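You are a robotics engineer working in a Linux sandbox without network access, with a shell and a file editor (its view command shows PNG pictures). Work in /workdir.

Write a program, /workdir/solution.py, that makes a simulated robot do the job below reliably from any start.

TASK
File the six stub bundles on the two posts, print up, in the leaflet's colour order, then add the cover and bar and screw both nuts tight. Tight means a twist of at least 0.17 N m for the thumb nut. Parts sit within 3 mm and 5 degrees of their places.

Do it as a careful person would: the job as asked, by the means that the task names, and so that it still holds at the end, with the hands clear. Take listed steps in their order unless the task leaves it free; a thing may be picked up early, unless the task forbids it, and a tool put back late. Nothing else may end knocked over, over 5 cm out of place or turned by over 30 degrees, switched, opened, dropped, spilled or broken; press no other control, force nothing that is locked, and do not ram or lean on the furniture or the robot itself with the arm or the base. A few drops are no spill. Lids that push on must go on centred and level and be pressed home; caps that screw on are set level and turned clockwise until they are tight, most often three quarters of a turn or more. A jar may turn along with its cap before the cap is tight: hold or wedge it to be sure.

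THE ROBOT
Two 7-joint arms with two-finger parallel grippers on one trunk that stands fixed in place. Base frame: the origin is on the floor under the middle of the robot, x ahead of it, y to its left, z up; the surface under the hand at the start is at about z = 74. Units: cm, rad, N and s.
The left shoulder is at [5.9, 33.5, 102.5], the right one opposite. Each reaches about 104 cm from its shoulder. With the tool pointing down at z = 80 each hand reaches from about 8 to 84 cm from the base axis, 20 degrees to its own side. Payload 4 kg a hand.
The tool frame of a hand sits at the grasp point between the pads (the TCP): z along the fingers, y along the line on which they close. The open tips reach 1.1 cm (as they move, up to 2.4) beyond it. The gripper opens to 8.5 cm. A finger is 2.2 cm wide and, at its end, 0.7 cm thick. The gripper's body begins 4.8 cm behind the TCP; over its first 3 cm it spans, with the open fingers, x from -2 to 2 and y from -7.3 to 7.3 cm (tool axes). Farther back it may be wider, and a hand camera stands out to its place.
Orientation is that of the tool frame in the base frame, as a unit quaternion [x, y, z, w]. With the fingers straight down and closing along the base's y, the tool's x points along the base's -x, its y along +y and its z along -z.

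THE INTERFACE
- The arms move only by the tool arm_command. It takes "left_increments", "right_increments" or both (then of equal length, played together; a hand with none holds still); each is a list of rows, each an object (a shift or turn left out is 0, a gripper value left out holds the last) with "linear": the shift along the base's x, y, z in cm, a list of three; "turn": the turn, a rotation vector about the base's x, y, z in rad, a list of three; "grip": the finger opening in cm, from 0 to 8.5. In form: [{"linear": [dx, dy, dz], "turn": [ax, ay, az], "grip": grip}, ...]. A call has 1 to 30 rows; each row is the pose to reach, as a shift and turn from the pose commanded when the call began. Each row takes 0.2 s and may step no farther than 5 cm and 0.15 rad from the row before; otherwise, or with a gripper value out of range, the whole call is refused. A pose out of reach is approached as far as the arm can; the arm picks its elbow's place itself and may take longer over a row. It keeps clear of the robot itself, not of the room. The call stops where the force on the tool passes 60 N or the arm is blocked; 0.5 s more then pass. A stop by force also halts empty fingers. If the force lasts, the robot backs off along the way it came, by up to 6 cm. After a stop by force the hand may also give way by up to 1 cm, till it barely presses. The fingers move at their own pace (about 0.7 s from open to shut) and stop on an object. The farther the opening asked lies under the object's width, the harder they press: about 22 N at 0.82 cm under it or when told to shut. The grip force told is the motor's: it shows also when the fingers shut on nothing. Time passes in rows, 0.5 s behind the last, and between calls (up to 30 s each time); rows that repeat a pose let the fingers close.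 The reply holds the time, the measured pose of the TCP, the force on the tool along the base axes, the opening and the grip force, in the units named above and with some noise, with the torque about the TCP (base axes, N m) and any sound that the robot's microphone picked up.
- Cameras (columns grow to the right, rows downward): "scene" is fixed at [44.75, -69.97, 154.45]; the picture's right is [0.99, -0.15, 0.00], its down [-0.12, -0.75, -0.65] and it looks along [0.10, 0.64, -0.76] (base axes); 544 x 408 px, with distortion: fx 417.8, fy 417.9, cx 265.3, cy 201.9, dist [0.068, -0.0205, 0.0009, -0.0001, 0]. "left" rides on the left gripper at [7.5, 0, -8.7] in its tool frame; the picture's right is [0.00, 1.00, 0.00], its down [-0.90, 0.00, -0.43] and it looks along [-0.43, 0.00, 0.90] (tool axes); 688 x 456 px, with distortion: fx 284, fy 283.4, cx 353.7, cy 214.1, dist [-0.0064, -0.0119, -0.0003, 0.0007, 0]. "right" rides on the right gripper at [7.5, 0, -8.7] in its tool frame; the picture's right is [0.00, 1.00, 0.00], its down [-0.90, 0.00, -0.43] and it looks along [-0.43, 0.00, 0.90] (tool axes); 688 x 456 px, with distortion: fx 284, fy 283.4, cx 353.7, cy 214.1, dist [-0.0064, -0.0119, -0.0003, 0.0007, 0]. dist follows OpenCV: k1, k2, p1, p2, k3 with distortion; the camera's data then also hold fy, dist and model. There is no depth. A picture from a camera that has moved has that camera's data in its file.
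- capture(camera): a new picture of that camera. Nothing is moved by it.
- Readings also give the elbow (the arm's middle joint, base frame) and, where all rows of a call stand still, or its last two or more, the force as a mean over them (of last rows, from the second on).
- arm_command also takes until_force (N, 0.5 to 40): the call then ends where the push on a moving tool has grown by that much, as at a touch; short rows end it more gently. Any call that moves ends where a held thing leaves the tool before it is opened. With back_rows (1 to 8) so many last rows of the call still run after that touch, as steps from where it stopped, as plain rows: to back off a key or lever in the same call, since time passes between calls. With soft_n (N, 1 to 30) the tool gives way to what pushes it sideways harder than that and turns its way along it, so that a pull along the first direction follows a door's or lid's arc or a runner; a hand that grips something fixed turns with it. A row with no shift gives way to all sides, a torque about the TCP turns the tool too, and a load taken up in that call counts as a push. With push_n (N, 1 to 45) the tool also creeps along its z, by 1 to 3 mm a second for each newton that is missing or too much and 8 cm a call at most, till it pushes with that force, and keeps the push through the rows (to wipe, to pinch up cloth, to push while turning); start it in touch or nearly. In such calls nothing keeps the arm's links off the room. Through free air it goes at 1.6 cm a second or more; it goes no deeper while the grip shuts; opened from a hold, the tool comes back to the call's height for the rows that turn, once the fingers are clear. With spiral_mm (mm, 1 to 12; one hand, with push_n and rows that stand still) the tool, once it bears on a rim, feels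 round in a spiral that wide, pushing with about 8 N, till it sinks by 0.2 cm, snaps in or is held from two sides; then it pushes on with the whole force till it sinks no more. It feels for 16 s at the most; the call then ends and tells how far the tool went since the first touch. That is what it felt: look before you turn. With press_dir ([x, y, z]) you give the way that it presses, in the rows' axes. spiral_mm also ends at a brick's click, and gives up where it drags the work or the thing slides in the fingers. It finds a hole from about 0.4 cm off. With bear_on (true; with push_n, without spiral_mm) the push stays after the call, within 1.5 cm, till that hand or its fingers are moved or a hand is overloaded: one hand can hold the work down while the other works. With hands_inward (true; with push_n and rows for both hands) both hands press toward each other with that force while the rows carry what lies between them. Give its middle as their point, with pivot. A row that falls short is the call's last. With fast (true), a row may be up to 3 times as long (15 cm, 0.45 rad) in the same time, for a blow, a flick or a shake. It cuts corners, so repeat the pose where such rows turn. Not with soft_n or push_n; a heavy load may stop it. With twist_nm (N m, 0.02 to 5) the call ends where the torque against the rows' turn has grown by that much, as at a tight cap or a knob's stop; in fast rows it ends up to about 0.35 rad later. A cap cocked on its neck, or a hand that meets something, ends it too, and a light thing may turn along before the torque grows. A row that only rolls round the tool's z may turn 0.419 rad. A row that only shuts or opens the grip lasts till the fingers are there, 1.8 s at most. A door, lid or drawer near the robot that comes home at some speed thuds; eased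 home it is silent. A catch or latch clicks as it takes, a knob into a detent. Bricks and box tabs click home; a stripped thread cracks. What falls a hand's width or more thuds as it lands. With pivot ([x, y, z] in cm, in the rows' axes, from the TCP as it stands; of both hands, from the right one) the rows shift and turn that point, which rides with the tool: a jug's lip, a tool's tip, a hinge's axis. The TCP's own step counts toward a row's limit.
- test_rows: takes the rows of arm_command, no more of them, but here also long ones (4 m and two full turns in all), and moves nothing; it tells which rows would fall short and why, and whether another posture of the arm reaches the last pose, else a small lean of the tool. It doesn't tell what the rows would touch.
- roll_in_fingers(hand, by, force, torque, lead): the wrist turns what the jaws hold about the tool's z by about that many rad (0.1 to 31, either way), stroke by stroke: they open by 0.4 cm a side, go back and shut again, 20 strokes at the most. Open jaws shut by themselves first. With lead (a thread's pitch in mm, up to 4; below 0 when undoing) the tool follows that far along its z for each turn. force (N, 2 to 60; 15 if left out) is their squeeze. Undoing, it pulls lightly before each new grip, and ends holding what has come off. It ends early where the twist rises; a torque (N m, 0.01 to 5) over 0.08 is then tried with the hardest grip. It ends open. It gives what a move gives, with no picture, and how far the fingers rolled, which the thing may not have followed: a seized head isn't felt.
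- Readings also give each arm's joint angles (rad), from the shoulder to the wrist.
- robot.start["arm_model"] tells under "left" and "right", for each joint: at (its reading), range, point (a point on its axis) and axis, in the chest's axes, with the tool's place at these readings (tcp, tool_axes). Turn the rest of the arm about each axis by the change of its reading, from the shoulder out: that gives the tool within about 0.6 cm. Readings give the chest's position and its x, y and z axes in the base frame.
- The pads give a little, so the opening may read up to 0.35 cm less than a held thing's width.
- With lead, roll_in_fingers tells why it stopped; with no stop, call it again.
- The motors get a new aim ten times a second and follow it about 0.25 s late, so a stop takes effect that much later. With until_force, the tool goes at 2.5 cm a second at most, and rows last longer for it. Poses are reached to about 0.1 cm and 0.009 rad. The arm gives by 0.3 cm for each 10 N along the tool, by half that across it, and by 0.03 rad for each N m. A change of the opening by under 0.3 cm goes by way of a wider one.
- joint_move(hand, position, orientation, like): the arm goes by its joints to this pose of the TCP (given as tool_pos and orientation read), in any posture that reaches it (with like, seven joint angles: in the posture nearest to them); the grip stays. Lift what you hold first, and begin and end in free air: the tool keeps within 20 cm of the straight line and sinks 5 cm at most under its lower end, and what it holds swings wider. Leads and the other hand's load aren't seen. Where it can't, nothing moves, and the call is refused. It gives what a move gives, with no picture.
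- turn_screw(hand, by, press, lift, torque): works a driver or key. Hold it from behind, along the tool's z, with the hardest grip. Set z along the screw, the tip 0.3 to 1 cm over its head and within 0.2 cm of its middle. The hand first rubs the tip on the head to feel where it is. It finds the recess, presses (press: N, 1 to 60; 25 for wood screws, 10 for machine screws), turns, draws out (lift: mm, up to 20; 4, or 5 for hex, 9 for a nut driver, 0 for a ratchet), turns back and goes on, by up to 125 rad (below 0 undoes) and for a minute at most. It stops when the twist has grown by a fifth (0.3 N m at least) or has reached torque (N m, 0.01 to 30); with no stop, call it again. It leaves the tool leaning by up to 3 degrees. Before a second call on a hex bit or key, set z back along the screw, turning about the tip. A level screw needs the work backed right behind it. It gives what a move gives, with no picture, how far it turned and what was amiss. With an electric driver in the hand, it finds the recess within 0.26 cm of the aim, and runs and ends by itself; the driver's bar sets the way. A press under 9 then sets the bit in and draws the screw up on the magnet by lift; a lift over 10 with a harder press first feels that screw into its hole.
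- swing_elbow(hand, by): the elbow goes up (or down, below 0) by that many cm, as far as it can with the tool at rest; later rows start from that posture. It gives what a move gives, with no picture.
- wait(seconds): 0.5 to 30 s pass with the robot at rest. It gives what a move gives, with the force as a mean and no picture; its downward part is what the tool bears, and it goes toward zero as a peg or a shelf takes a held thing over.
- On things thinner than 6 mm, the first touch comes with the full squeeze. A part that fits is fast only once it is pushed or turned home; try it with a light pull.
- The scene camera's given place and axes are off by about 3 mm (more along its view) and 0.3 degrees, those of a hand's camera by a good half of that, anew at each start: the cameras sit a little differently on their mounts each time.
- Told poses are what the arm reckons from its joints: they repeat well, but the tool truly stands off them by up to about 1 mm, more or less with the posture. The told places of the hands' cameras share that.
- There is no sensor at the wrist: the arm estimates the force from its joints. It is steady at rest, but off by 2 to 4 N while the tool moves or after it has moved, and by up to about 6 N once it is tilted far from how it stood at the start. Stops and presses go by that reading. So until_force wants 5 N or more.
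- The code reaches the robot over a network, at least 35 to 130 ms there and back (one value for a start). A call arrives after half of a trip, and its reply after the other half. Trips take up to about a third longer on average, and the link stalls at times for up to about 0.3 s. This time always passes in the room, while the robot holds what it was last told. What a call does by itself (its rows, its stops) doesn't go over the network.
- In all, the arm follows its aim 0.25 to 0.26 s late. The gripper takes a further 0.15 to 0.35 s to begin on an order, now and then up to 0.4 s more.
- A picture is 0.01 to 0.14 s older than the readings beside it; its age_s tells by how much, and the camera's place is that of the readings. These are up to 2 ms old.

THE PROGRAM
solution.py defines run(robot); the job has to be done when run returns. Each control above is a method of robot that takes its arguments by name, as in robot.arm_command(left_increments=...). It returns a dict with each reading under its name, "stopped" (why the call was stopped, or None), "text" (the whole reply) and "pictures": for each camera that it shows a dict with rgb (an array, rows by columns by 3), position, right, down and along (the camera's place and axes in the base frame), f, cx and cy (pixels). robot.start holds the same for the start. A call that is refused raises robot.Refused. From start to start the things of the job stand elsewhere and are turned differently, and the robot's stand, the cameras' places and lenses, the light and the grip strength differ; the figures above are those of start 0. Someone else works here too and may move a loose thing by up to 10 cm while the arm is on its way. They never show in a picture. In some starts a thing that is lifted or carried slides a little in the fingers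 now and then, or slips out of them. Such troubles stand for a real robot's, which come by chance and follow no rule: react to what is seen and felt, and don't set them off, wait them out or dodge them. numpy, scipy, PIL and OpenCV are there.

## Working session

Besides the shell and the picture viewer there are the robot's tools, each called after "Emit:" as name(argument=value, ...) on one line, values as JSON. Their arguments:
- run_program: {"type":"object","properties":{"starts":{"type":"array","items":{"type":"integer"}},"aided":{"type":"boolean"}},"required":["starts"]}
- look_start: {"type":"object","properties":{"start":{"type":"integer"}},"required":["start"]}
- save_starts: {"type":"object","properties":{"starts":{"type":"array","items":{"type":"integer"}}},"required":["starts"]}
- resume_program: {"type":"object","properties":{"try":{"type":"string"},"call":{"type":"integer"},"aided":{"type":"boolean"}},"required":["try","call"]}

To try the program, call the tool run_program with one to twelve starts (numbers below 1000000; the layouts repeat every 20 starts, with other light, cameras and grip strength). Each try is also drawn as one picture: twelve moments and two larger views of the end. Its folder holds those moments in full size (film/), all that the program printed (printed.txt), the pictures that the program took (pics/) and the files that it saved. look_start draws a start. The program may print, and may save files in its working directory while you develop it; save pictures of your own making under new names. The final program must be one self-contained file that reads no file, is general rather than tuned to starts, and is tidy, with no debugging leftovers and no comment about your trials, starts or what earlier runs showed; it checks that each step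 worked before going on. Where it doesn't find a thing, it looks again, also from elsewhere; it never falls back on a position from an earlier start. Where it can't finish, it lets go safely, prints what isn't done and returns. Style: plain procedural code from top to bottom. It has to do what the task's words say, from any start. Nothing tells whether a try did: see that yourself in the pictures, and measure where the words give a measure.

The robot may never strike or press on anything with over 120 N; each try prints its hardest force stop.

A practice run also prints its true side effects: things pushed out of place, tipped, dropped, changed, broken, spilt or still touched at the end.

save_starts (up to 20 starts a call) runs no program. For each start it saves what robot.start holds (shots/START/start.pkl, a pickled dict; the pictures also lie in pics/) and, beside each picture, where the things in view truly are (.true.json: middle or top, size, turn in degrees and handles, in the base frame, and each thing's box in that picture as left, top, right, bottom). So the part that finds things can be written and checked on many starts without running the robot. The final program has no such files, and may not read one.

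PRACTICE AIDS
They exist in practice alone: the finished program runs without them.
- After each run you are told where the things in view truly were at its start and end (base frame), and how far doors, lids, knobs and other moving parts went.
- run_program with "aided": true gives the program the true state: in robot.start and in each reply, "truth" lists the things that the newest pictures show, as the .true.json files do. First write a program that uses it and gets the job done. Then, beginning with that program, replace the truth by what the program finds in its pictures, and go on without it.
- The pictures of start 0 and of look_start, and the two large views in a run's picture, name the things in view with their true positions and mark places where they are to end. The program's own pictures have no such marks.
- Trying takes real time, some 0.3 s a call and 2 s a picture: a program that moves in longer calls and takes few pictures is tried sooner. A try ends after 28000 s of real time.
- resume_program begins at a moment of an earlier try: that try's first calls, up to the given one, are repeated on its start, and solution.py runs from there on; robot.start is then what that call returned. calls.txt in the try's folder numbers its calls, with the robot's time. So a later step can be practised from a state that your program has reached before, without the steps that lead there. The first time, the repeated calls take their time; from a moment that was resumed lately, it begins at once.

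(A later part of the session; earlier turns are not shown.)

```bash
cd /workdir; cat dev/s2_*.py dev/s3_*.py
```

```text
# ---------------------------------------------------------------- reach and room

def tool(job, hand):
    now = job["now"]
    return frame(now[hand + "_tool_pos"], Rotation.from_quat(now[hand + "_orientation"]).as_matrix())


def tool_pose(position, yaw, lean=(0, 0, 0)):
    return frame(position, turn(lean) @ turn(UP * yaw) @ DOWN)


def lean_and_yaw(pose):
    axis = np.cross(-UP, pose[:3, 2])
    lean = unit(axis) * np.arctan2(length(axis), -pose[2, 2])
    return lean, yaw_of(turn(-lean) @ pose[:3, :3] @ DOWN)


def wrist_way(job, hand, pose):
    """From the shoulder to the wrist, with the tool at this pose."""
    return pose[..., :3, 3] - WRIST_TO_TOOL * pose[..., :3, 2] - job["shoulder"][hand]


def bearing(job, hand, point):
    way = point - job["shoulder"][hand]
    return np.arctan2(way[1], way[0])


def wrist_posture(job, hand, pose):
    """With the elbow up: the sine of the wrist's downward bend, and the hand's roll from mid-range."""
    way = wrist_way(job, hand, pose)
    cosine = (way @ way + FOREARM ** 2 - UPPER_ARM ** 2) / (2 * length(way) * FOREARM)
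    aside = unit(np.cross(UP, way))
    hinge = np.cross(turn(aside * np.arccos(np.clip(cosine, -1, 1))) @ unit(way), pose[:3, 2])
    return hinge @ aside, np.arctan2(hinge @ pose[:3, 0], -hinge @ pose[:3, 1])


def reachable(job, hand, pose):
    if not WRIST_REACH[0] < length(wrist_way(job, hand, pose)) <= WRIST_REACH[1]:
        return False
    bend, roll = wrist_posture(job, hand, pose)
    return bend > 0.3 and abs(roll) < 2.85


def within_reach(job, hand, pose, pivot=(0, 0, 2.0)):
    """The pose, leaned outward about a point of the tool by as much as the arm's length calls for."""
    point = apply(pose, pivot)
    for _ in range(250):
        way = wrist_way(job, hand, pose)
        if length(way) <= WRIST_REACH[1]:
            break
        pose = frame(point, turn(0.004 * unit(np.cross(way, UP)))) @ frame(-point) @ pose
    return pose


def solids_of(job, name):
    pose = job["things"][name]
    if name == "rest":
        rails = [box(pose @ flat(x=x), (1.0, 12.0, REST_HEIGHT)) for x in (-2, 2)]
        return rails + [box(pose @ flat(y=4.3, z=-0.6), (12.0, 1.0, 0.6))]
    solids = [box(pose, SIZE[kind_of(name)])]
    if name == "file":
        pile = stack_height(job["stack"])
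        solids += [box(pose @ flat(z=pile), SIZE["cover"][:2] + (pile + 0.1,))]
        solids += [box(pose @ flat(x, y, POST_HEIGHT), (2.5 if post in job["nutted"] else 0.6,) * 2 + (POST_HEIGHT,))
                   for post, (x, y) in enumerate(POSTS)]
    return solids


def obstacles(job, *left_out):
    return [solid for name in job["things"] if name not in left_out for solid in solids_of(job, name)]


def hand_balls(opening, load=None):
    """Balls (x, y, z, radius), in the tool's frame, that fill the hand, its camera and what it holds."""
    pad, tip = opening / 2, tip_reach(opening)
    half = [(x, pad + 0.35, tip - 0.35 - back, 0.35) for x in (-0.75, 0, 0.75) for back in (0, 0.7, 1.4)]
    half += [(0, pad + 0.9, tip - 3.0, 1.1), (0, pad + 1.4, tip - 5.2, 1.7), (0, 0.6 * pad + 2.7, -6.5, 2.0),
             (5.5, 2.5, -15, 3.0)]
    balls = half + [(x, -y, z, radius) for x, y, z, radius in half]
    balls += [(0, 0, -8.5, 3.7), (0, 0, -13, 4.8), (0, 0, -19, 4.8), (0, 0, -25, 5.0), (8, 0, -9.9, 3.2),
              (-5, 0, -12, 2.8)]
    if load:
        kind = kind_of(load["name"])
        radius = SIZE[kind][2] / 2
        balls += [(*point, radius) for point in apply(load["held"], rim(kind)[::2, :3] - UP * radius)]
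    return np.array(balls)


def clearance(solids, balls, poses):
    middles = apply(poses, balls[:, :3])
    return min([(box_distance(solid, middles) - balls[:, 3]).min() for solid in solids], default=99.0)


# ---------------------------------------------------------------- moving

def send(job, hand, rows, **options):
    job["now"] = job["robot"].arm_command(**{hand + "_increments": rows}, **options)
    return job["now"]["stopped"]


def holding(job):
    load = job["load"]
    return bool(load) and job["now"][load["hand"] + "_width"] > load["width"] - 0.3


def path(job, hand, corners, step=4.5):
    """Tool poses, a row apart, from the present one through the corners; the hand rolls the way it can."""
    start, poses = tool(job, hand), []
    roll = -SIDE[hand] * job["now"][hand + "_joint angles"][6]
    roll += wrap(wrist_posture(job, hand, start)[1] - roll)
    for goal in corners:
        (lean, yaw), (new_lean, new_yaw) = lean_and_yaw(start), lean_and_yaw(goal)
        way, swing = goal[:3, 3] - start[:3, 3], wrap(new_yaw - yaw)
        if abs(swing) > 0.1 or length(way[:2]) > 3:
            new_roll = wrist_posture(job, hand, goal)[1]
            needed = new_roll - roll + bearing(job, hand, goal[:3, 3]) - bearing(job, hand, start[:3, 3])
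            swing, roll = needed + wrap(swing - needed), new_roll
        count = int(max(length(way) / step, (abs(swing) + length(new_lean - lean)) / 0.14)) + 1
        poses += [tool_pose(start[:3, 3] + share * way, yaw + share * swing, lean + share * (new_lean - lean))
                  for share in np.arange(1, count + 1) / count]
        start = goal
    return poses


def follow(job, hand, poses, grip=None, touch=None):
    """Go through the poses. With touch (N), stop at a touch and tell whether there was one."""
    options = {"until_force": touch} if touch else {}
    for first in range(0, len(poses), 21):
        aim, piece = job["aim"][hand], poses[first:first + 21]
        rows = [{"linear": (pose[:3, 3] - aim[:3, 3]).tolist(), "turn": turn_of(pose @ inverse(aim)).tolist()}
                for pose in piece]
        if grip is not None and first == 0:
            rows[0]["grip"] = float(grip)
        stopped = send(job, hand, rows, **options)
        # Rows count from the commanded pose, which is known only through what was asked and what is measured.
        reached = tool(job, hand)
        distance, angle = apart(piece[-1], reached)
        job["aim"][hand] = reached if stopped or distance > 0.4 or angle > 0.02 else halfway(piece[-1], reached)
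        if job["load"] and not holding(job):
            raise Trouble("it left the fingers")
        if stopped and not touch:
            raise Trouble(stopped)
        if stopped:
            return True
    return False


def move(job, hand, goal, step=4.5, grip=None, touch=None):
    return follow(job, hand, path(job, hand, [goal], step), grip, touch)


def above_everything(job, hand, pose):
    """The pose, raised till the hand and its load would pass over the posts."""
    balls = hand_balls(4.0, job["load"])
    lowest = (apply(pose, balls[:, :3])[:, 2] - balls[:, 3]).min()
    top = job["table"] + SIZE["file"][2] + POST_HEIGHT
    return within_reach(job, hand, raised(pose, max(0.0, top + 1.6 - lowest)))


def travel(job, hand, goal, grip=None):
    """Go to the goal by the first route that keeps clear of the known things, and come to rest."""
    start = tool(job, hand)
    first, last = above_everything(job, hand, start), above_everything(job, hand, goal)
    inward = [frame(-unit(wrist_way(job, hand, pose) * [1, 1, 0]) * 12 + 3 * UP) @ pose for pose in (first, last)]
    solids = obstacles(job, job["load"] and job["load"]["name"])
    balls = hand_balls(max(job["now"][hand + "_width"], grip or 0), job["load"])
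    enough = min(1.5, clearance(solids, balls, np.array([start, goal])) - 0.1)
    routes = [[goal], [first, goal], [last, goal], [first, last, goal], [first, *inward, last, goal]]
    route = max(routes, key=lambda way: min(enough, clearance(solids, balls, np.array(path(job, hand, way, 1.0)))))
    follow(job, hand, path(job, hand, route) + [goal], grip)
    if apart(tool(job, hand), goal)[0] > 1.0 or apart(tool(job, hand), goal)[1] > 0.06:
        raise Trouble("the %s arm fell short of its goal" % hand)


def centre_on(job, hand, goal):
    """Repeat a small move till the finger tips stand where the goal has them."""
    for _ in range(3):
        follow(job, hand, path(job, hand, [goal], 2.0) + [goal])
        off = apply(tool(job, hand), (0, 0, 2)) - apply(goal, (0, 0, 2))
        if length(off[:2]) < 0.05 and apart(tool(job, hand), goal)[1] < 0.008:
            return


def set_grip(job, hand, opening):
    send(job, hand, [{"grip": float(opening)}])


def rise(job, hand):
    pose = tool(job, hand)
    if apart(pose, above_everything(job, hand, pose))[0] > 0.5:
        follow(job, hand, path(job, hand, [within_reach(job, hand, raised(pose, 1.0)),
                                           above_everything(job, hand, pose)]))


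def park(job, hand):
    place = job["shoulder"][hand] + [30, SIDE[hand] * 16, 0]
    if length(tool(job, hand)[:3, 3] - place) > 3:
        rise(job, hand)
        roll = np.clip(-SIDE[hand] * job["now"][hand + "_joint angles"][6], -2.4, 2.4)
        travel(job, hand, tool_pose(place, bearing(job, hand, place) + np.pi + roll))


# ---------------------------------------------------------------- choosing grasps and places

def opening_for(kind):
    return SIZE[kind][1] + 1.3


def on_table(job, name, pose):
    return tilt_of(pose) < 0.03 and pose[2, 3] - SIZE[kind_of(name)][2] < job["table"] + 0.2


def grasp_of(kind, lying, yaw, pitch=0.0, roll=0.0, shift=0.0):
    """The tool's pose in a part's frame: across its width, with the tips about level with its underside."""
    width, thickness = SIZE[kind][1:]
    sine, cosine = abs(np.sin(roll)), np.cos(roll)
    if lying:
        depth = (thickness / 2 - sine * (width / 2 + 0.7) - {"bundle": 0.05, "nut": 0.15}.get(kind, 0.02)) / cosine
    else:
        far_corner = (sine * width - cosine * thickness) / 2
        depth = max(far_corner + 0.38, -far_corner - 0.05)
    tips = frame((shift - 0.8 * np.clip(pitch / 0.3, -1, 1), 0, 1.1 * abs(np.sin(pitch)) - depth), turn([0, pitch, 0]) @ DOWN)
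    return flat(z=-thickness / 2, yaw=yaw) @ frame(rotation=turn([roll, 0, 0])) @ tips @ flat(z=-tip_reach(width))


def held_squarely(kind, held):
    """Whether a part that sits so in the fingers can be slid down the posts."""
    slant = held @ frame(rotation=DOWN)
    return tilt_of(slant) < 0.08 and abs(slant[1, 2]) * SIZE[kind][1] < 0.15 and abs(held[0, 3]) < 0.9


def grasp_yaws(kind):
    return np.arange(12) * np.pi / 6 if kind == "nut" else [0.0, np.pi]


def grasp_room(job, name, pose):
    """The room that the open hand has at this pose, and on its way there."""
    balls = hand_balls(opening_for(kind_of(name)))
    way = np.array([pose @ flat(z=-back) for back in (0, 1, 3, 6, 9)])
    bulky = balls[balls[:, 3] > 1.5]
    over_table = (apply(pose, bulky[:, :3])[:, 2] - bulky[:, 3]).min() - job["table"]
    return min(clearance(obstacles(job, name), balls, way), over_table - 1.0,
               clearance(obstacles(job, name), bulky, way) - 0.5)


def seats(job, name):
    """Where the part may end, in the file's frame, each with the post that a nut would take."""
    kind = kind_of(name)
    top = stack_height(job["stack"]) + SIZE[kind][2]
    if kind == "nut":
        return [(flat(x, y, THREAD_START + SIZE[kind][2], yaw), post) for post, (x, y) in enumerate(POSTS)
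                for yaw in grasp_yaws(kind) if post not in job["nutted"]]
    if kind == "bar":
        return [(flat(0, POSTS[0][1], top, yaw), None) for yaw in (0, np.pi)]
    return [(flat(z=top), None)]


def over_posts(job, hand, name, held, seat, gap):
    """The tool's pose that brings the held part's underside this far above the tips of the posts."""
    thickness = SIZE[kind_of(name)][2]
    part = job["things"]["file"] @ raised(seat, POST_HEIGHT + gap + thickness - seat[2, 3])
    return within_reach(job, hand, part @ inverse(held), apply(held, -UP * thickness))


def choose_seat(job, hand, name, held, start):
    """The seat that this hand can best bring the part to, its post, and the tilt that it takes; or None."""
    options = []
    for seat, post in seats(job, name):
        if length(apply(job["things"]["file"], seat[:3, 3]) - job["shoulder"][hand]) > WRIST_REACH[1] + 6:
            continue
        pose = over_posts(job, hand, name, held, seat, 0.3)
        tilt = tilt_of(pose @ held)
        if (tilt < (0.06 if kind_of(name) == "nut" else 0.02) and reachable(job, hand, pose)
                and clearance(solids_of(job, "leaflet"), hand_balls(7.0), np.array([pose, raised(pose, -7)])) > 0.3):
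            turning = abs(wrist_posture(job, hand, pose)[1] - wrist_posture(job, hand, start)[1])
            options.append((turning + 100 * tilt + 0.3 * wrist_posture(job, hand, pose)[1] ** 2, seat, post, tilt))
    return min(options, key=lambda option: option[0])[1:] if options else None


def choose_grasp(job, name):
    """The hand and the tool's pose to take a part with: square and fit for filing it, if that can be."""
    kind, part = kind_of(name), job["things"][name]
    width, thickness = SIZE[kind][1:]
    lying = on_table(job, name, part)
    steepest = (thickness - 0.25) / (width + 0.8) if lying else (REST_HEIGHT + thickness - 0.35) / (width + 1.3)
    slants = lattice(span(0.84, 0.06), [0] if kind == "nut" else span(steepest, 0.03),
                     [0] if kind in ("nut", "bar") else span(4.4, 2.2))
    costs = np.abs(slants) @ [3.0, 2 * width, 0.25] + 2 * slants[:, 0] ** 2 + 4 * slants[:, 1] ** 2
    best = (np.inf, None, None)
    for cost, slant in zip(np.sort(costs), slants[costs.argsort()]):
        slanted = grasp_of(kind, lying, 0.0, *slant)
        square = held_squarely(kind, inverse(slanted))
        if cost + 3 * (not square) > best[0]:
            continue
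        for hand, yaw in itertools.product(SIDE, grasp_yaws(kind)):
            pose = part @ flat(yaw=yaw) @ slanted
            if not reachable(job, hand, pose):
                continue
            room = grasp_room(job, name, pose)
            total = cost + 0.1 * wrist_posture(job, hand, pose)[1] ** 2 + 40 * max(0.0, 0.25 - room)
            total += 0.2 * (hand != job["hand"])
            if room > -0.1 and total < best[0]:
                choice = square and choose_seat(job, hand, name, inverse(pose) @ part, pose)
                total += min(2.5, 100 * choice[2]) if choice else 3
                best = min(best, (total, hand, pose), key=lambda option: option[0])
    if best[1] is None:
        raise Trouble("no hand can get at it")
    return best[1:]


def free_places(job, name):
    """Poses for the part on bare table, within the area that the things were found in, and their room."""
    kind = kind_of(name)
    spots = [spot for spot in lattice(np.arange(30, 75, 2.0), span(46, 2.0))
             if cv2.pointPolygonTest(job["area"], tuple(spot), True) > 1.0]
    poses = np.array([flat(z=job["table"] + SIZE[kind][2], yaw=yaw) for yaw in np.arange(12) * np.pi / 6])
    poses = np.repeat(poses[None], len(spots), 0)
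    poses[:, :, :2, 3] = np.array(spots)[:, None]
    poses = poses.reshape(-1, 4, 4)
    face = apply(poses, lattice(span(SIZE[kind][0] / 2, 1.8), span(SIZE[kind][1] / 2, 1.5), [0]))
    room = np.min([box_distance(solid, face).min(1) for solid in obstacles(job, name)], 0)
    return poses[room > 1.5], room[room > 1.5]


def without_roll(held):
    """How the part would sit if its sides lay flat on the pads."""
    return held @ frame(rotation=turn([np.arctan(held[1, 2] / held[1, 1]), 0, 0]))


def choose_place(job, load, shunned):
    """The tool's pose to set the load down so that a hand can take it upright and file it."""
    hand, name, kind = load["hand"], load["name"], kind_of(load["name"])
    start = tool(job, hand)
    places, room = free_places(job, name)
    poses = places @ inverse(without_roll(load["held"]))
    turning = np.abs(wrap(np.arctan2(poses[:, 1, 1], poses[:, 0, 1]) - np.arctan2(start[1, 1], start[0, 1])))
    costs = (length(poses[:, :3, 3] - start[:3, 3]) + length(places[:, :3, 3] - job["things"]["file"][:3, 3])
             + 12 * turning + 15 * np.maximum(0, 4.5 - room))
    for place, pose in zip(places[costs.argsort()], poses[costs.argsort()]):
        if not reachable(job, hand, raised(pose, 3)) or any(apart(pose, other)[0] < 10 for other in shunned):
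            continue
        for taker, yaw in itertools.product(SIDE, (0, np.pi)):
            grasp = grasp_of(kind, True, yaw)
            taking = place @ grasp
            if (length(wrist_way(job, taker, taking)) < WRIST_REACH[1] - 2 and reachable(job, taker, taking)
                    and abs(wrist_posture(job, taker, taking)[1]) < 2.5 and grasp_room(job, name, taking) > 0.7
                    and grasp_room(job, name, pose) > 0.5 and choose_seat(job, taker, name, inverse(grasp), taking)):
                return pose
    raise Trouble("there is no free place to set it down")
```

```bash
cd /workdir; cat dev/s4_*.py
```

```text
# ---------------------------------------------------------------- finding things

def take_over(job, hand):
    """Make this hand the working one, with the other out of its way."""
    park(job, OTHER[hand])
    job["hand"] = hand


def look_past(job, hand, *names):
    """A new view in which whatever lies behind the named things is ignored."""
    view = look(job, hand)
    view["solids"] = [solid for name in names if name in job["things"] for solid in solids_of(job, name)]
    return view


def find_leaflet(job):
    """Read the colour order, from as many places as it takes."""
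    for hand, x, y, z, yaw in (("right", 64, -12, 108, 0.0), ("left", 64, 12, 108, 0.0), ("right", 68, -22, 104, -0.3),
                               ("left", 68, 22, 104, 0.3), ("right", 58, -5, 110, 0.0), ("left", 70, 0, 104, -0.1)):
        take_over(job, hand)
        travel(job, hand, tool_pose((x, y, z), yaw, turn(UP * yaw) @ [0, -0.78, 0]))
        reading = read_leaflet(look(job, hand), job["table"])
        if reading:
            job["things"]["leaflet"] = reading[0]
            return reading[1]
    raise Trouble("the leaflet could not be read")


def levels(job, name):
    """The heights at which the part's top face may be: on the table, and for some on their rest."""
    lying = job["table"] + SIZE[kind_of(name)][2]
    return [lying, lying + REST_HEIGHT] if name in ("cover", "bar") else [lying]


def file_sightings(job, view):
    """The poses at which this view may show the file, each with the belief in it."""
    plates = plates_of(job["stack"])
    pile = stack_height(plates)
    for top in likely_places(view, plates[-1] if plates else "file", levels(job, "file")[0] + pile, 3):
        for guess in (top @ flat(z=-pile), top @ flat(z=-pile, yaw=np.pi)):
            pose, support = fit_file(view, guess, job["stack"], 1.0)
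            if not plates:
                yield pose, support * min(1.0, 0.4 + post_support(view, pose))
            elif apart(pose, job["things"]["file"])[1] < np.pi / 2:
                yield pose, support


def part_sightings(job, view, name):
    """The poses at which this view may show the part, each with the belief in it."""
    twins = [pose for other, pose in job["things"].items() if other != name and kind_of(other) == kind_of(name) == "nut"]
    for height in levels(job, name)[::-1]:
        for guess in likely_places(view, name, height, {"nut": 4, "bar": 6}.get(kind_of(name), 1)):
            if all(apart(guess, twin)[0] > 2.0 for twin in twins):
                yield fit_part(view, name, guess)


def best_sighting(job, views, name):
    """The most credible pose of the thing in these views, or None; steep views count for more."""
    best, found = 0.5, None
    for view in views:
        for pose, belief in file_sightings(job, view) if name == "file" else part_sightings(job, view, name):
            belief *= 0.7 + 0.3 * unit(camera_pose(view)[:3, 3] - pose[:3, 3])[2]
            belief *= 0.6 + 0.4 * visible(view, apply(pose, rim(kind_of(name))[:, :3])).mean()
            if belief > best:
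                best, found = belief, pose
        if best > 0.9:
            break
    return found


def survey(job, names):
    """Look over the table with both hands till all the named things are found."""
    rounds = [[(64, 14, 104, 0.05, 0.2), (41, 14, 108, 0.0, 0.0), (52, 38, 106, 0.6, 0.0)],
              [(66, 30, 96, 0.5, 0.25), (62, 4, 96, 0.5, 0.1), (40, 8, 100, 1.2, 0.0), (40, 40, 100, 1.6, 0.0)]]
    missing = list(names)
    for stations in rounds:
        views = []
        for hand in (job["hand"], OTHER[job["hand"]]):
            take_over(job, hand)
            for x, y, z, yaw, lean in stations:
                goal = tool_pose((x, SIDE[hand] * y, z), SIDE[hand] * yaw, (0, -lean, 0))
                travel(job, hand, within_reach(job, hand, goal), grip=8.5)
                views.append(look_past(job, hand, "leaflet", *([] if "file" in names else ["file"])))
        for name in list(missing):
            pose = best_sighting(job, views, name)
            if pose is not None:
                note(job, name, pose)
                missing.remove(name)
        if not missing:
            return
    raise Trouble("not found: " + ", ".join(missing))


def note(job, name, pose):
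    """Remember where a thing is; one that is nearly level at a known height is taken to be just so."""
    height = min(levels(job, name), key=lambda level: abs(level - pose[2, 3]))
    if abs(height - pose[2, 3]) < 0.6 and tilt_of(pose) < 0.03:
        pose = flat(pose[0, 3], pose[1, 3], height, yaw_of(pose))
    job["things"][name] = pose
    if name == "cover" and not on_table(job, name, pose) and name not in job["handled"]:
        job["things"]["rest"] = pose @ flat(y=2.7, z=-SIZE["cover"][2])


def feel_table(job, hand):
    """Measure the table's height by touching a bare place."""
    places, room = free_places(job, "bare nut")
    start = tool(job, hand)
    costs = length(places[:, :3, 3] - start[:3, 3]) + 20 * np.maximum(0, 8 - room)
    goals = (tool_pose(place[:3, 3] + 2.5 * UP, lean_and_yaw(start)[1]) for place in places[costs.argsort()])
    goal = next((goal for goal in goals if reachable(job, hand, goal) and grasp_room(job, "bare nut", goal) > 2), None)
    if goal is None:
        return
    travel(job, hand, goal, grip=4.0)
    if move(job, hand, raised(goal, -3.0), step=0.25, touch=7.0):
        felt = tool(job, hand)[2, 3] - tip_reach(job["now"][hand + "_width"])
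        if abs(felt - job["table"]) < 0.7:
            job["things"] = {name: raised(pose, felt - job["table"]) for name, pose in job["things"].items()}
            job["table"] = felt
    rise(job, hand)


def calibrate(job, hand):
    """Find how the hand's camera truly sits, from views of the bundles at several turns of the hand."""
    take_over(job, hand)
    handy = job["shoulder"][hand] + [42, -SIDE[hand] * 12, -28]
    middle = min((job["things"][name][:3, 3] for name in BUNDLES), key=lambda point: length(point - handy))
    ahead, sense = bearing(job, hand, middle) + np.pi, np.sign(wrist_posture(job, hand, tool(job, hand))[1])
    views = []
    for roll, x, y, z in ((1.7, 1, 7, 10.5), (1.5, 4, -9, 19), (0.0, -4, 0, 10.5), (-1.4, 4, 9, 19), (-1.5, 1, -7, 10.5)):
        goal = flat(*middle, ahead + sense * roll) @ frame((x, y, z + 1.5), DOWN)
        travel(job, hand, within_reach(job, hand, goal), grip=8.5)
        views.append(look_past(job, hand, "leaflet", "file"))
    adjust_camera(job, job["correction"][hand], views)


def adjust_camera(job, correction, views):
    """Fit the camera's correction, and the bundles' places with it, to the outlines in the views."""
    model, seen = rim("bundle"), []
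    for view, (number, name) in itertools.product(views, enumerate(BUNDLES)):
        guess = job["things"][name]
        if (visible(view, apply(guess, model[:, :3])).mean() > 0.6
                and unit(camera_pose(view)[:3, 3] - guess[:3, 3])[2] > 0.55):
            pose, belief = fit_part(view, name, guess, room=1.5)
            if belief > 0.7:
                seen.append((view, number, trust(view, model, pose), find_edges(view, model, pose, 2.0)))
    if len(seen) < 4:
        raise Trouble("too few bundles were seen to adjust the camera")
    doubt = np.r_[0.2, 0.2, 0.3, [0.004] * 3, 0.01, 3.0, 3.0, 0.3, [2.0, 2.0, 0.2] * len(BUNDLES)]

    def errors(scaled):
        values = scaled * doubt
        correction[:] = values[:9]
        poses = [job["things"][name] @ flat(x, y, 0, yaw) for name, (x, y, yaw) in zip(BUNDLES, values[10:].reshape(-1, 3))]
        misses = [(edge_errors(view, model, poses[number], edges) - values[9]) * edges[2] * weight
                  for view, number, weight, edges in seen]
        return np.concatenate(misses + [scaled])

    rough = least_squares(errors, np.zeros(len(doubt)), loss="soft_l1", f_scale=0.5).x
    errors(least_squares(errors, rough, loss="cauchy", f_scale=0.8).x)


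def look_from_above(job, name, height):
    """A view of where the thing was, with a hand that reaches there."""
    point = job["things"][name][:3, 3]
    hand = min(SIDE, key=lambda side: max(60, length((point - job["shoulder"][side])[:2])) + 8 * (side != job["hand"]))
    take_over(job, hand)
    roll = np.clip(-SIDE[hand] * job["now"][hand + "_joint angles"][6], -2.4, 2.4)
    goals = [flat(*point, bearing(job, hand, point) + np.pi + way) @ frame((3, 0, height), DOWN) for way in (roll, -2.4, 2.4)]
    goals = [within_reach(job, hand, goal, (3, 0, height)) for goal in goals]
    travel(job, hand, max(goals, key=lambda goal: min(2.0, clearance(obstacles(job), hand_balls(8.5), goal))), grip=8.5)
    return look_past(job, hand, *{"leaflet", "file"} - {name})


def find_again(job, name):
    """Look for a thing that is not where it was: first around that place, then everywhere."""
    pose = best_sighting(job, [look_from_above(job, name, 24.0)], name)
    if pose is None:
        survey(job, [name])
    else:
        note(job, name, pose)


def examine_file(job):
    """Take a close look at the file, to be sure of its place and of the side that its posts are on."""
    for _ in range(2):
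        pose = best_sighting(job, [look_from_above(job, "file", 13.0)], "file")
        if pose is not None:
            return note(job, "file", pose)
        find_again(job, "file")
```

```bash
cd /workdir; cat dev/s5_*.py; cat dev/z_dbg.py dev/build.py
```

```text
# ---------------------------------------------------------------- handling the parts

def fit_load(view, load):
    """Measure how the load sits in the fingers, and hide from the view what lies behind it."""
    name, kind = load["name"], kind_of(load["name"])
    model, expected = outline(kind), view["tool"] @ load["held"]
    pose, support = refine(view, model, best_match(view, model, nudged(expected, lattice(
        span(0.5, 0.07), span(0.5, 0.07), [0], [0], [0], [0]))), [0.5, 0.5, 0.05, 0.01, 0.01, 0.03], expected)
    if support < 0.85:
        slides = lattice(span(2.0, 0.12), [0], span(0.8, 0.16), [0], span(0.3, 0.025), [0])
        pads = view["tool"] @ flat(z=tip_reach(load["width"]) - 0.4)
        slid = best_match(view, model, nudged(pads, slides) @ inverse(pads) @ expected)
        slid, slid_support = refine(view, model, slid, [0.5, 0.2, 0.3, 0.05, 0.1, 0.03])
        if slid_support > support + 0.05:
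            pose, support = slid, slid_support
    if support < 0.5 or colour_match(view, name, pose) < 0.2:
        raise Trouble("it does not sit in the fingers as it should")
    load["held"] = inverse(view["tool"]) @ pose
    view["solids"] = [box(pose @ flat(z=0.1), np.add(SIZE[kind], 0.3))]


def approach(job, name):
    """Bring a hand over the part and look at it closely; gives the hand and the pose to grasp it at."""
    kind = kind_of(name)
    hand, grasp = choose_grasp(job, name)
    for _ in range(5):
        take_over(job, hand)
        over = within_reach(job, hand, grasp @ flat(z=-6.0), (0, 0, 8.0))
        travel(job, hand, over, grip=max(6.0, opening_for(kind)))
        guess = job["things"][name]
        heights = [level - guess[2, 3] for level in levels(job, name)]
        pose, belief = fit_part(look_past(job, hand, "leaflet", "file"), name, guess, heights, room=1.5)
        if belief > 0.55:
            note(job, name, pose)
        else:
            find_again(job, name)
        hand, grasp = choose_grasp(job, name)
        if belief > 0.55 and hand == job["hand"]:
            return hand, grasp
    raise Trouble("it could not be made out from near by")


def pick_up(job, name):
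    kind = kind_of(name)
    hand, grasp = approach(job, name)
    part, opening = job["things"][name], opening_for(kind)
    travel(job, hand, grasp @ flat(z=-SIZE[kind][2] - 1.0), grip=opening if opening < 6 else None)
    if on_table(job, name, part):
        # The open tips feel for the table, and then make room for what they gain in closing.
        gain = tip_reach(SIZE[kind][1]) - tip_reach(opening)
        lowest = min(apply(grasp, lattice([-1.1, 1.1], [-opening / 2 - 0.7, opening / 2 + 0.7], [tip_reach(opening)]))[:, 2])
        touching = raised(grasp, job["table"] - lowest)
        touched = follow(job, hand, path(job, hand, [grasp, raised(touching, -0.6)], 0.3), touch=7.0)
        higher = tool(job, hand)[2, 3] - touching[2, 3] if touched else 0.0
        if higher > 0.25:
            raise Trouble("a finger came down on something")
        grasp, part = raised(grasp, higher), raised(part, higher)
        move(job, hand, grasp)
    elif move(job, hand, grasp, step=0.3, touch=7.0) and apart(tool(job, hand), grasp)[0] > 0.3:
        raise Trouble("a finger came down on something")
    set_grip(job, hand, SIZE[kind][1] - (0.6 if kind == "cover" else 0.9))
    width = job["now"][hand + "_width"]
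    if abs(width - SIZE[kind][1]) > 0.4:
        raise Trouble("the fingers did not close on it")
    load = {"hand": hand, "name": name, "width": width, "held": inverse(tool(job, hand)) @ part}
    fit_load(look(job, hand), load)
    job["load"] = load
    job["handled"].add(name)
    move(job, hand, within_reach(job, hand, raised(tool(job, hand), 3.5)), step=1.2)
    return load


def let_go(job):
    load, job["load"] = job["load"], None
    job["things"][load["name"]] = tool(job, load["hand"]) @ load["held"]
    set_grip(job, load["hand"], opening_for(kind_of(load["name"])))


def put_down(job, load):
    """Set the load on bare table, from where it can be taken anew."""
    hand, name, shunned = load["hand"], load["name"], []
    for _ in range(3):
        goal = choose_place(job, load, shunned)
        travel(job, hand, raised(goal, 3.2))
        move(job, hand, raised(goal, -0.5), step=0.4, touch=7.0)
        tips = hand_balls(load["width"])
        lowest = (apply(tool(job, hand), tips[:, :3])[:, 2] - tips[:, 3]).min()
        if min(lowest - job["table"], tool(job, hand)[2, 3] - goal[2, 3]) < 0.5:
            break
        shunned.append(goal)
        move(job, hand, raised(goal, 4.0))
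    else:
        move(job, hand, goal, step=0.4, touch=7.0)
    let_go(job)
    place = job["things"][name]
    job["things"][name] = flat(place[0, 3], place[1, 3], job["table"] + SIZE[kind_of(name)][2], yaw_of(place))
    move(job, hand, tool(job, hand) @ flat(z=-4.0), step=2.0)


def sight_file(job, view):
    """Refresh the file's pose from a near view; tells whether it showed where it was expected."""
    file, belief = fit_file(view, job["things"]["file"], job["stack"], 0.7)
    if belief > 0.55:
        job["things"]["file"] = flat(*file[:2, 3], levels(job, "file")[0], yaw_of(file))
    return belief > 0.55


def look_beside_load(job, load, seat, number):
    """From one side of the file or the other, measure the held part and the posts in one picture."""
    hand, kind = load["hand"], kind_of(load["name"])
    over = over_posts(job, hand, load["name"], load["held"], seat, 1.5)
    middle = apply(inverse(over), job["things"]["file"][:3, 3])
    back, aside = {"nut": (8.0, 4.0), "bar": (4.0, 8.0)}.get(kind, (2.0, 11.0))
    sides = [over @ flat(middle[0] - back, middle[1] + side * aside) for side in (-1, 1)]
    sides.sort(key=lambda pose: apply(inverse(job["things"]["file"]), pose[:3, 3])[1]
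               + 20 * max(0.0, length(wrist_way(job, hand, pose)) - WRIST_REACH[1]))
    sides = [above_everything(job, hand, within_reach(job, hand, pose)) for pose in sides]
    sides = [pose for pose in sides if reachable(job, hand, pose)
             and clearance(solids_of(job, "leaflet"), hand_balls(6.0, load), pose) > 1.5] or [over]
    travel(job, hand, sides[number % len(sides)])
    view = look(job, hand)
    fit_load(view, load)
    if not held_squarely(kind, load["held"]):
        raise Trouble("it slid in the fingers")
    return sight_file(job, view)


def height_on_file(job, load):
    """How far the underside of the held part is above the file's base."""
    part = tool(job, load["hand"]) @ load["held"]
    return part[2, 3] - SIZE[kind_of(load["name"])][2] - job["things"]["file"][2, 3]


def find_posts(job, load, seat):
    """Lower the held part till the posts enter its holes, trying round about if they don't; gives the aim."""
    hand, name = load["hand"], load["name"]
    near, far = circle((0, 0), 0.12, 6)[:, :2], circle((0, 0), 0.23, 8)[:, :2]
    unseen = 0
    for number, offsets in enumerate((near[::2], near[1::2], far[::2], far[1::2])):
        if not look_beside_load(job, load, seat, number):
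            unseen += 1
            if unseen == 2:
                raise Trouble("the file is not where it was")
            continue
        move(job, hand, over_posts(job, hand, name, load["held"], seat, 1.5))
        for x, y in [(0.0, 0.0), *offsets]:
            aim = flat(x, y) @ seat
            centre_on(job, hand, over_posts(job, hand, name, load["held"], aim, 0.3))
            move(job, hand, over_posts(job, hand, name, load["held"], aim, -0.7), step=0.14, touch=6.0)
            if height_on_file(job, load) < POST_HEIGHT - 0.45:
                return aim
        move(job, hand, over_posts(job, hand, name, load["held"], aim, 1.5), step=1.0)
    raise Trouble("its holes did not find the posts")


def slide_down(job, load, aim):
    """Slide the held part down the posts till it rests, easing it sideways where it catches."""
    hand, name = load["hand"], load["name"]
    floor = aim[2, 3] - SIZE[kind_of(name)][2]
    tries = [(0.0, 0.0, 8.0), (0.0, 0.0, 12.0)] + [(x, y, 14.0) for x, y in circle((0, 0), 0.08, 5)[:, :2]]
    for x, y, force in tries:
        goal = over_posts(job, hand, name, load["held"], flat(x, y) @ aim, floor - POST_HEIGHT - 0.3)
        move(job, hand, goal, step=0.4, touch=force)
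        if height_on_file(job, load) < floor + 0.1:
            return
    if height_on_file(job, load) > floor + 0.3:
        raise Trouble("it jammed on the posts")


def lies_at(job, view, name, seat):
    """Whether the view shows the part at this seat of the file."""
    model, expected = rim(kind_of(name)), job["things"]["file"] @ seat
    start = best_match(view, model, nudged(expected, lattice(span(0.3, 0.1), span(0.3, 0.1), [0], [0], [0], [0])))
    pose, support = refine(view, model, start, [0.3, 0.3, 0.1, 0.01, 0.01, 0.05], expected)
    distance, angle = apart(pose, expected)
    return support > 0.5 and distance < 0.35 and angle < 0.08 and colour_match(view, name, pose) > 0.2


def screw_tight(job, post):
    """Turn the nut on this post till it is tight, and feel that it has come down on the bar."""
    top = stack_height(job["stack"]) + SIZE["nut"][2]
    point = apply(job["things"]["file"], (*POSTS[post], top))
    hand = min(SIDE, key=lambda side: max(70, length((point - job["shoulder"][side])[:2])) + 0.5 * (side != job["hand"]))
    take_over(job, hand)
    for _ in range(4):
        yaw = bearing(job, hand, point) + np.pi
        travel(job, hand, within_reach(job, hand, tool_pose(point + 6 * UP, yaw)), grip=6.0)
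        if not sight_file(job, look(job, hand)):
            examine_file(job)
            take_over(job, hand)
        point = apply(job["things"]["file"], (*POSTS[post], top))
        grasp = within_reach(job, hand, flat(*point, yaw) @ raised(grasp_of("nut", True, 0.0), 0.15))
        travel(job, hand, raised(grasp, 2.5), grip=opening_for("nut"))
        centre_on(job, hand, raised(grasp, 0.0 if post in job["tight"] else 0.45))
        for _ in range(4):
            job["now"] = job["robot"].roll_in_fingers(hand=hand, by=31.0, lead=THREAD_PITCH_MM, torque=TIGHTENING_NM)
            job["aim"][hand] = tool(job, hand)
            if job["now"]["stopped"] or job["aim"][hand][2, 3] < grasp[2, 3] - 0.15:
                break
        twisted = "twist" in (job["now"]["stopped"] or "")
        move(job, hand, raised(grasp, 2.2))
        set_grip(job, hand, 1.0)
        move(job, hand, raised(grasp, 0.6), step=0.2, touch=7.0)
        down = tool(job, hand)[2, 3] - tip_reach(1.0) < point[2] + 0.15
        rise(job, hand)
        if twisted and down:
            job["tight"].add(post)
            return
    raise Trouble("a nut did not come tight")


def recover(job):
    """After a mishap: set down what is still held, open the fingers and lift the hand clear."""
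    hand, load = job["hand"], job["load"]
    if holding(job):
        rise(job, hand)
        put_down(job, load)
    elif load:
        let_go(job)
        place = job["things"][load["name"]]
        job["things"][load["name"]] = flat(place[0, 3], place[1, 3], levels(job, load["name"])[0], yaw_of(place))
    elif job["now"][hand + "_grip_force"] > 2:
        set_grip(job, hand, min(8.5, job["now"][hand + "_width"] + 1.5))
    rise(job, hand)


def add_part(job, name):
    """Fetch one part, by way of a place on the table if need be, and put it on the file."""
    for _ in range(12):
        try:
            load = pick_up(job, name)
            hand = load["hand"]
            choice = held_squarely(kind_of(name), load["held"]) and choose_seat(job, hand, name, load["held"], tool(job, hand))
            if not choice:
                put_down(job, load)
                continue
            seat, post, _ = choice
            slide_down(job, load, find_posts(job, load, seat))
            let_go(job)
            rise(job, hand)
            if not lies_at(job, look(job, hand), name, seat):
                raise Trouble("it does not lie on the file")
            del job["things"][name]
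            job["stack"].append(name)
            job["nutted"].add(post)
            return
        except (Trouble, job["robot"].Refused) as trouble:
            print("%s: %s; trying again" % (name, trouble))
            recover(job)
            examine_file(job)
            find_again(job, name)
    raise Trouble("%s could not be put on the file" % name)


def new_job(robot):
    start = robot.start
    job = {"robot": robot, "now": start, "table": ROUGH_TABLE_HEIGHT, "hand": "right", "load": None,
           "things": {}, "stack": [], "nutted": set(), "tight": set(), "handled": set(),
           "correction": {hand: np.zeros(9) for hand in SIDE}}
    job["shoulder"] = {hand: np.add(start["chest position"], start["arm_model"][hand]["point"][0][:2] + [0.0])
                       for hand in SIDE}
    job["mount"] = {hand: inverse(tool(job, hand)) @ told_camera_pose(start["pictures"][hand]) for hand in SIDE}
    job["aim"] = {hand: tool(job, hand) for hand in SIDE}
    return job


def run(robot):
    job = new_job(robot)
    parts = BUNDLES + ["cover", "bar", "first nut", "second nut"]
    try:
        parts[:len(BUNDLES)] = find_leaflet(job)
        survey(job, ["file"] + parts)
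        corners = np.vstack([apply(job["things"][name], rim(kind_of(name))[:, :3]) for name in ["file"] + parts])
        job["area"] = cv2.convexHull(corners[:, :2].astype(np.float32))
        feel_table(job, job["hand"])
        for hand in (job["hand"], OTHER[job["hand"]]):
            calibrate(job, hand)
        examine_file(job)
        for name in parts:
            add_part(job, name)
        for post in (0, 1, 0, 1):
            screw_tight(job, post)
        park(job, job["hand"])
    except (Trouble, robot.Refused) as trouble:
        print("Stopped: %s. Not done: %s." % (trouble, ", ".join(name for name in parts if name not in job["stack"])))


# ================================================================ DEV ONLY
import pickle, sys, time, traceback, os
np.set_printoptions(precision=2, suppress=True, linewidth=200)
_S = {"n": 0, "calls": 0, "job": None, "t": 0.0, "truth": None}


def _p(pose):
    return "(%.2f %.2f %.2f y%.1f t%.1f)" % (*pose[:3, 3], np.degrees(yaw_of(pose)), np.degrees(tilt_of(pose)))


def _log(*a):
    print("[%d %.0fs]" % (_S["calls"], _S["t"]), *a)


def _draw(view, model, pose, text):
    k = 2
    im = cv2.resize(np.ascontiguousarray(view['lens']['rgb'][:, :, ::-1]), None, fx=k, fy=k, interpolation=cv2.INTER_CUBIC)
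    X = apply(pose, model[:, :3]); px = (project(view, X) + 0.5) * k - 0.5
    for q, v in zip(px, visible(view, X)):
        if v: cv2.circle(im, (int(q[0] * 16), int(q[1] * 16)), 18, (0, 255, 0), -1, cv2.LINE_AA, 4)
    cv2.putText(im, text, (10, 50), 0, 0.9, (0, 0, 255), 2)
    _S["n"] += 1
    cv2.imwrite("o%03d_c%03d_%s.jpg" % (_S["n"], _S["calls"], text.split(":")[0].replace(" ", "_")), im, [1, 85])


def _near_truth(pose):
    if not _S["truth"]: return ""
    ts = _S["truth"]["things"] if isinstance(_S["truth"], dict) else _S["truth"]
    t = min(ts, key=lambda t: np.hypot(*(np.array(t["centre"][:2]) - pose[:2, 3])) + abs(min(t["foot_top_z"][1], 75.4 if t["name"].startswith("two") else 999) - pose[2, 3]))
    return "TRUE %s %s top%s y%s t%s" % (t["name"][:6], t["centre"][:2], t["foot_top_z"][1], t["yaw"], t["tilt"])


class _Robot:
    def __init__(self, robot):
        self._r, self.start, self.Refused = robot, robot.start, robot.Refused

    def __getattr__(self, name):
        def call(**kw):
            _S["calls"] += 1
            try:
                r = getattr(self._r, name)(**kw)
            except self.Refused as e:
                _log("REFUSED", name, e); raise
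            _S["t"] = r.get("time_s", _S["t"])
            if r.get("truth"): _S["truth"] = r["truth"]
            if name != "capture":
                h = kw.get("hand") or ("left" if "left_increments" in kw else "right")
                who = [f.name for f in traceback.extract_stack()[-7:-1] if f.name not in ("send", "follow", "move", "w", "run", "add_part")]
                print("    . %d %s %s %s w%.2f g%.0f F%s Tz%.2f q7=%.2f %.1fs %s %s" % (_S["calls"], ">".join(who[-2:]), h[0], r[h + "_tool_pos"], r[h + "_width"], r[h + "_grip_force"], r[h + "_force"], r[h + "_torque"][2], r[h + "_joint angles"][6], _S["t"], (r["stopped"] or "").replace("the force on the tool changed by as much as was asked", "touch")[:150], r.get("sound", "")))
                if name != "arm_command":
                    print("      ", {k: v for k, v in r.items() if not k.startswith(("left", "right", "chest", "text", "truth", "pic"))}, r[h + "_torque"])
            return r
        return call


def _wrap(name, after=None, before=None):
    f = globals()[name]
    def w(*a, **k):
        if before: before(*a, **k)
        t = time.process_time()
        try:
            r = f(*a, **k)
        except Trouble:
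            if name == "fit_load": after(None, 0, *a, **k)
            raise
        if after: after(r, time.process_time() - t, *a, **k)
        return r
    globals()[name] = w


def _caller():
    return sys._getframe(3).f_code.co_name


def _a_fit_part(r, dt, view, name, guess, *a, **k):
    if _caller() in ("part_sightings", "adjust_camera"): return
    _log("fit_part", name, _p(r[0]), "b%.2f" % r[1], "moved %.2f" % apart(r[0], guess)[0], _near_truth(r[0]))
    _draw(view, outline(kind_of(name)), r[0], "part %s: %.2f" % (name, r[1]))


def _a_fit_file(r, dt, view, guess, stack, *a, **k):
    if _caller() == "file_sightings": return
    _log("fit_file", _p(r[0]), "b%.2f" % r[1], "moved %.2f" % apart(r[0], guess)[0], _near_truth(r[0]))
    _draw(view, file_outline(view, r[0], stack), r[0], "file: %.2f" % r[1])


def _a_fit_load(r, dt, view, load, *a, **k):
    pose = view["tool"] @ load["held"]
    _log("fit_load", load["name"], "held", load["held"][:3, 3], np.degrees(turn_of(load["held"] @ frame(rotation=DOWN))), _p(pose), _near_truth(pose))
    solids, view["solids"] = view["solids"], []
    _draw(view, outline(kind_of(load["name"])), pose, "load %s" % load["name"])
    view["solids"] = solids


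def _dump(job, name):
    _log("=========== add_part", name)
    pickle.dump({k: v for k, v in job.items() if k != "robot"}, open("job_%03d.pkl" % _S["calls"], "wb"))


def _a_look(r, dt, job, hand):
    pickle.dump({"picture": r["lens"], "hand": hand, "truth": _S["truth"], "job": {k: v for k, v in job.items() if k != "robot" and k != "now"}, "now": {k: v for k, v in job["now"].items() if k != "pictures"}}, open("view_%03d.pkl" % _S["calls"], "wb"))


_wrap("fit_part", _a_fit_part)
_wrap("fit_file", _a_fit_file)
_wrap("fit_load", _a_fit_load)
_wrap("look", _a_look)
_wrap("add_part", before=_dump)
_wrap("screw_tight", before=_dump)
_wrap("best_sighting", lambda r, dt, job, views, name: _log("sighting", name, r is not None and _p(r), "%.1fs" % dt))
_wrap("read_leaflet", lambda r, dt, *a: _log("leaflet", r and (_p(r[0]), r[1])))
_wrap("feel_table", lambda r, dt, job, hand: _log("table", job["table"]))
_wrap("calibrate", lambda r, dt, job, hand: _log("calibration", hand, job["correction"][hand] * [1, 1, 1, 57.3, 57.3, 57.3, 100, 1, 1]))
_wrap("choose_grasp", lambda r, dt, job, name: _log("grasp", name, r[0], r[1][:3, 3], "lean", np.degrees(lean_and_yaw(r[1])[0]), "yaw %.0f" % np.degrees(lean_and_yaw(r[1])[1]), "%.1fs" % dt))
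_wrap("lies_at", lambda r, dt, job, view, name, seat: (_log("lies_at", name, r, _near_truth(job["things"]["file"] @ seat)), _draw(view, rim(kind_of(name)), job["things"]["file"] @ seat, "lies %s: %s" % (name, r))))
_run = run


def run(robot):
    robot = _Robot(robot)
    if SKIP: globals()["screw_tight"] = lambda job, post: None
    if not RESUME:
        _run(robot)
    else:
        job = pickle.loads(RESUME)
        job["robot"], job["now"] = robot, (robot.start if "right_tool_pos" in robot.start else job["now"])
        _S["calls"] = RESUME_CALL
        resumed(job)
    _log("END")
import sys,glob,re
# build.py final | dev | resume job.pkl script.py
src=''.join(open(f).read() for f in sorted(glob.glob('/workdir/dev/s[0-9]_*.py')))
if sys.argv[1]!='final':
    src+=open('/workdir/dev/z_dbg.py').read()
    src+='\nSKIP=%r\n'%(sys.argv[1]=='skip')
    if sys.argv[1]=='resume':
        src+='\nRESUME=%r\nRESUME_CALL=%d\n'%(open(sys.argv[2],'rb').read(), int(re.findall(r'(\d+)\.pkl',sys.argv[2])[0]))+open(sys.argv[3]).read()
    else: src+='\nRESUME=None\n'
compile(src,'solution.py','exec')
open('/workdir/solution.py','w').write(src)
print(len(src.splitlines()),'lines')
```

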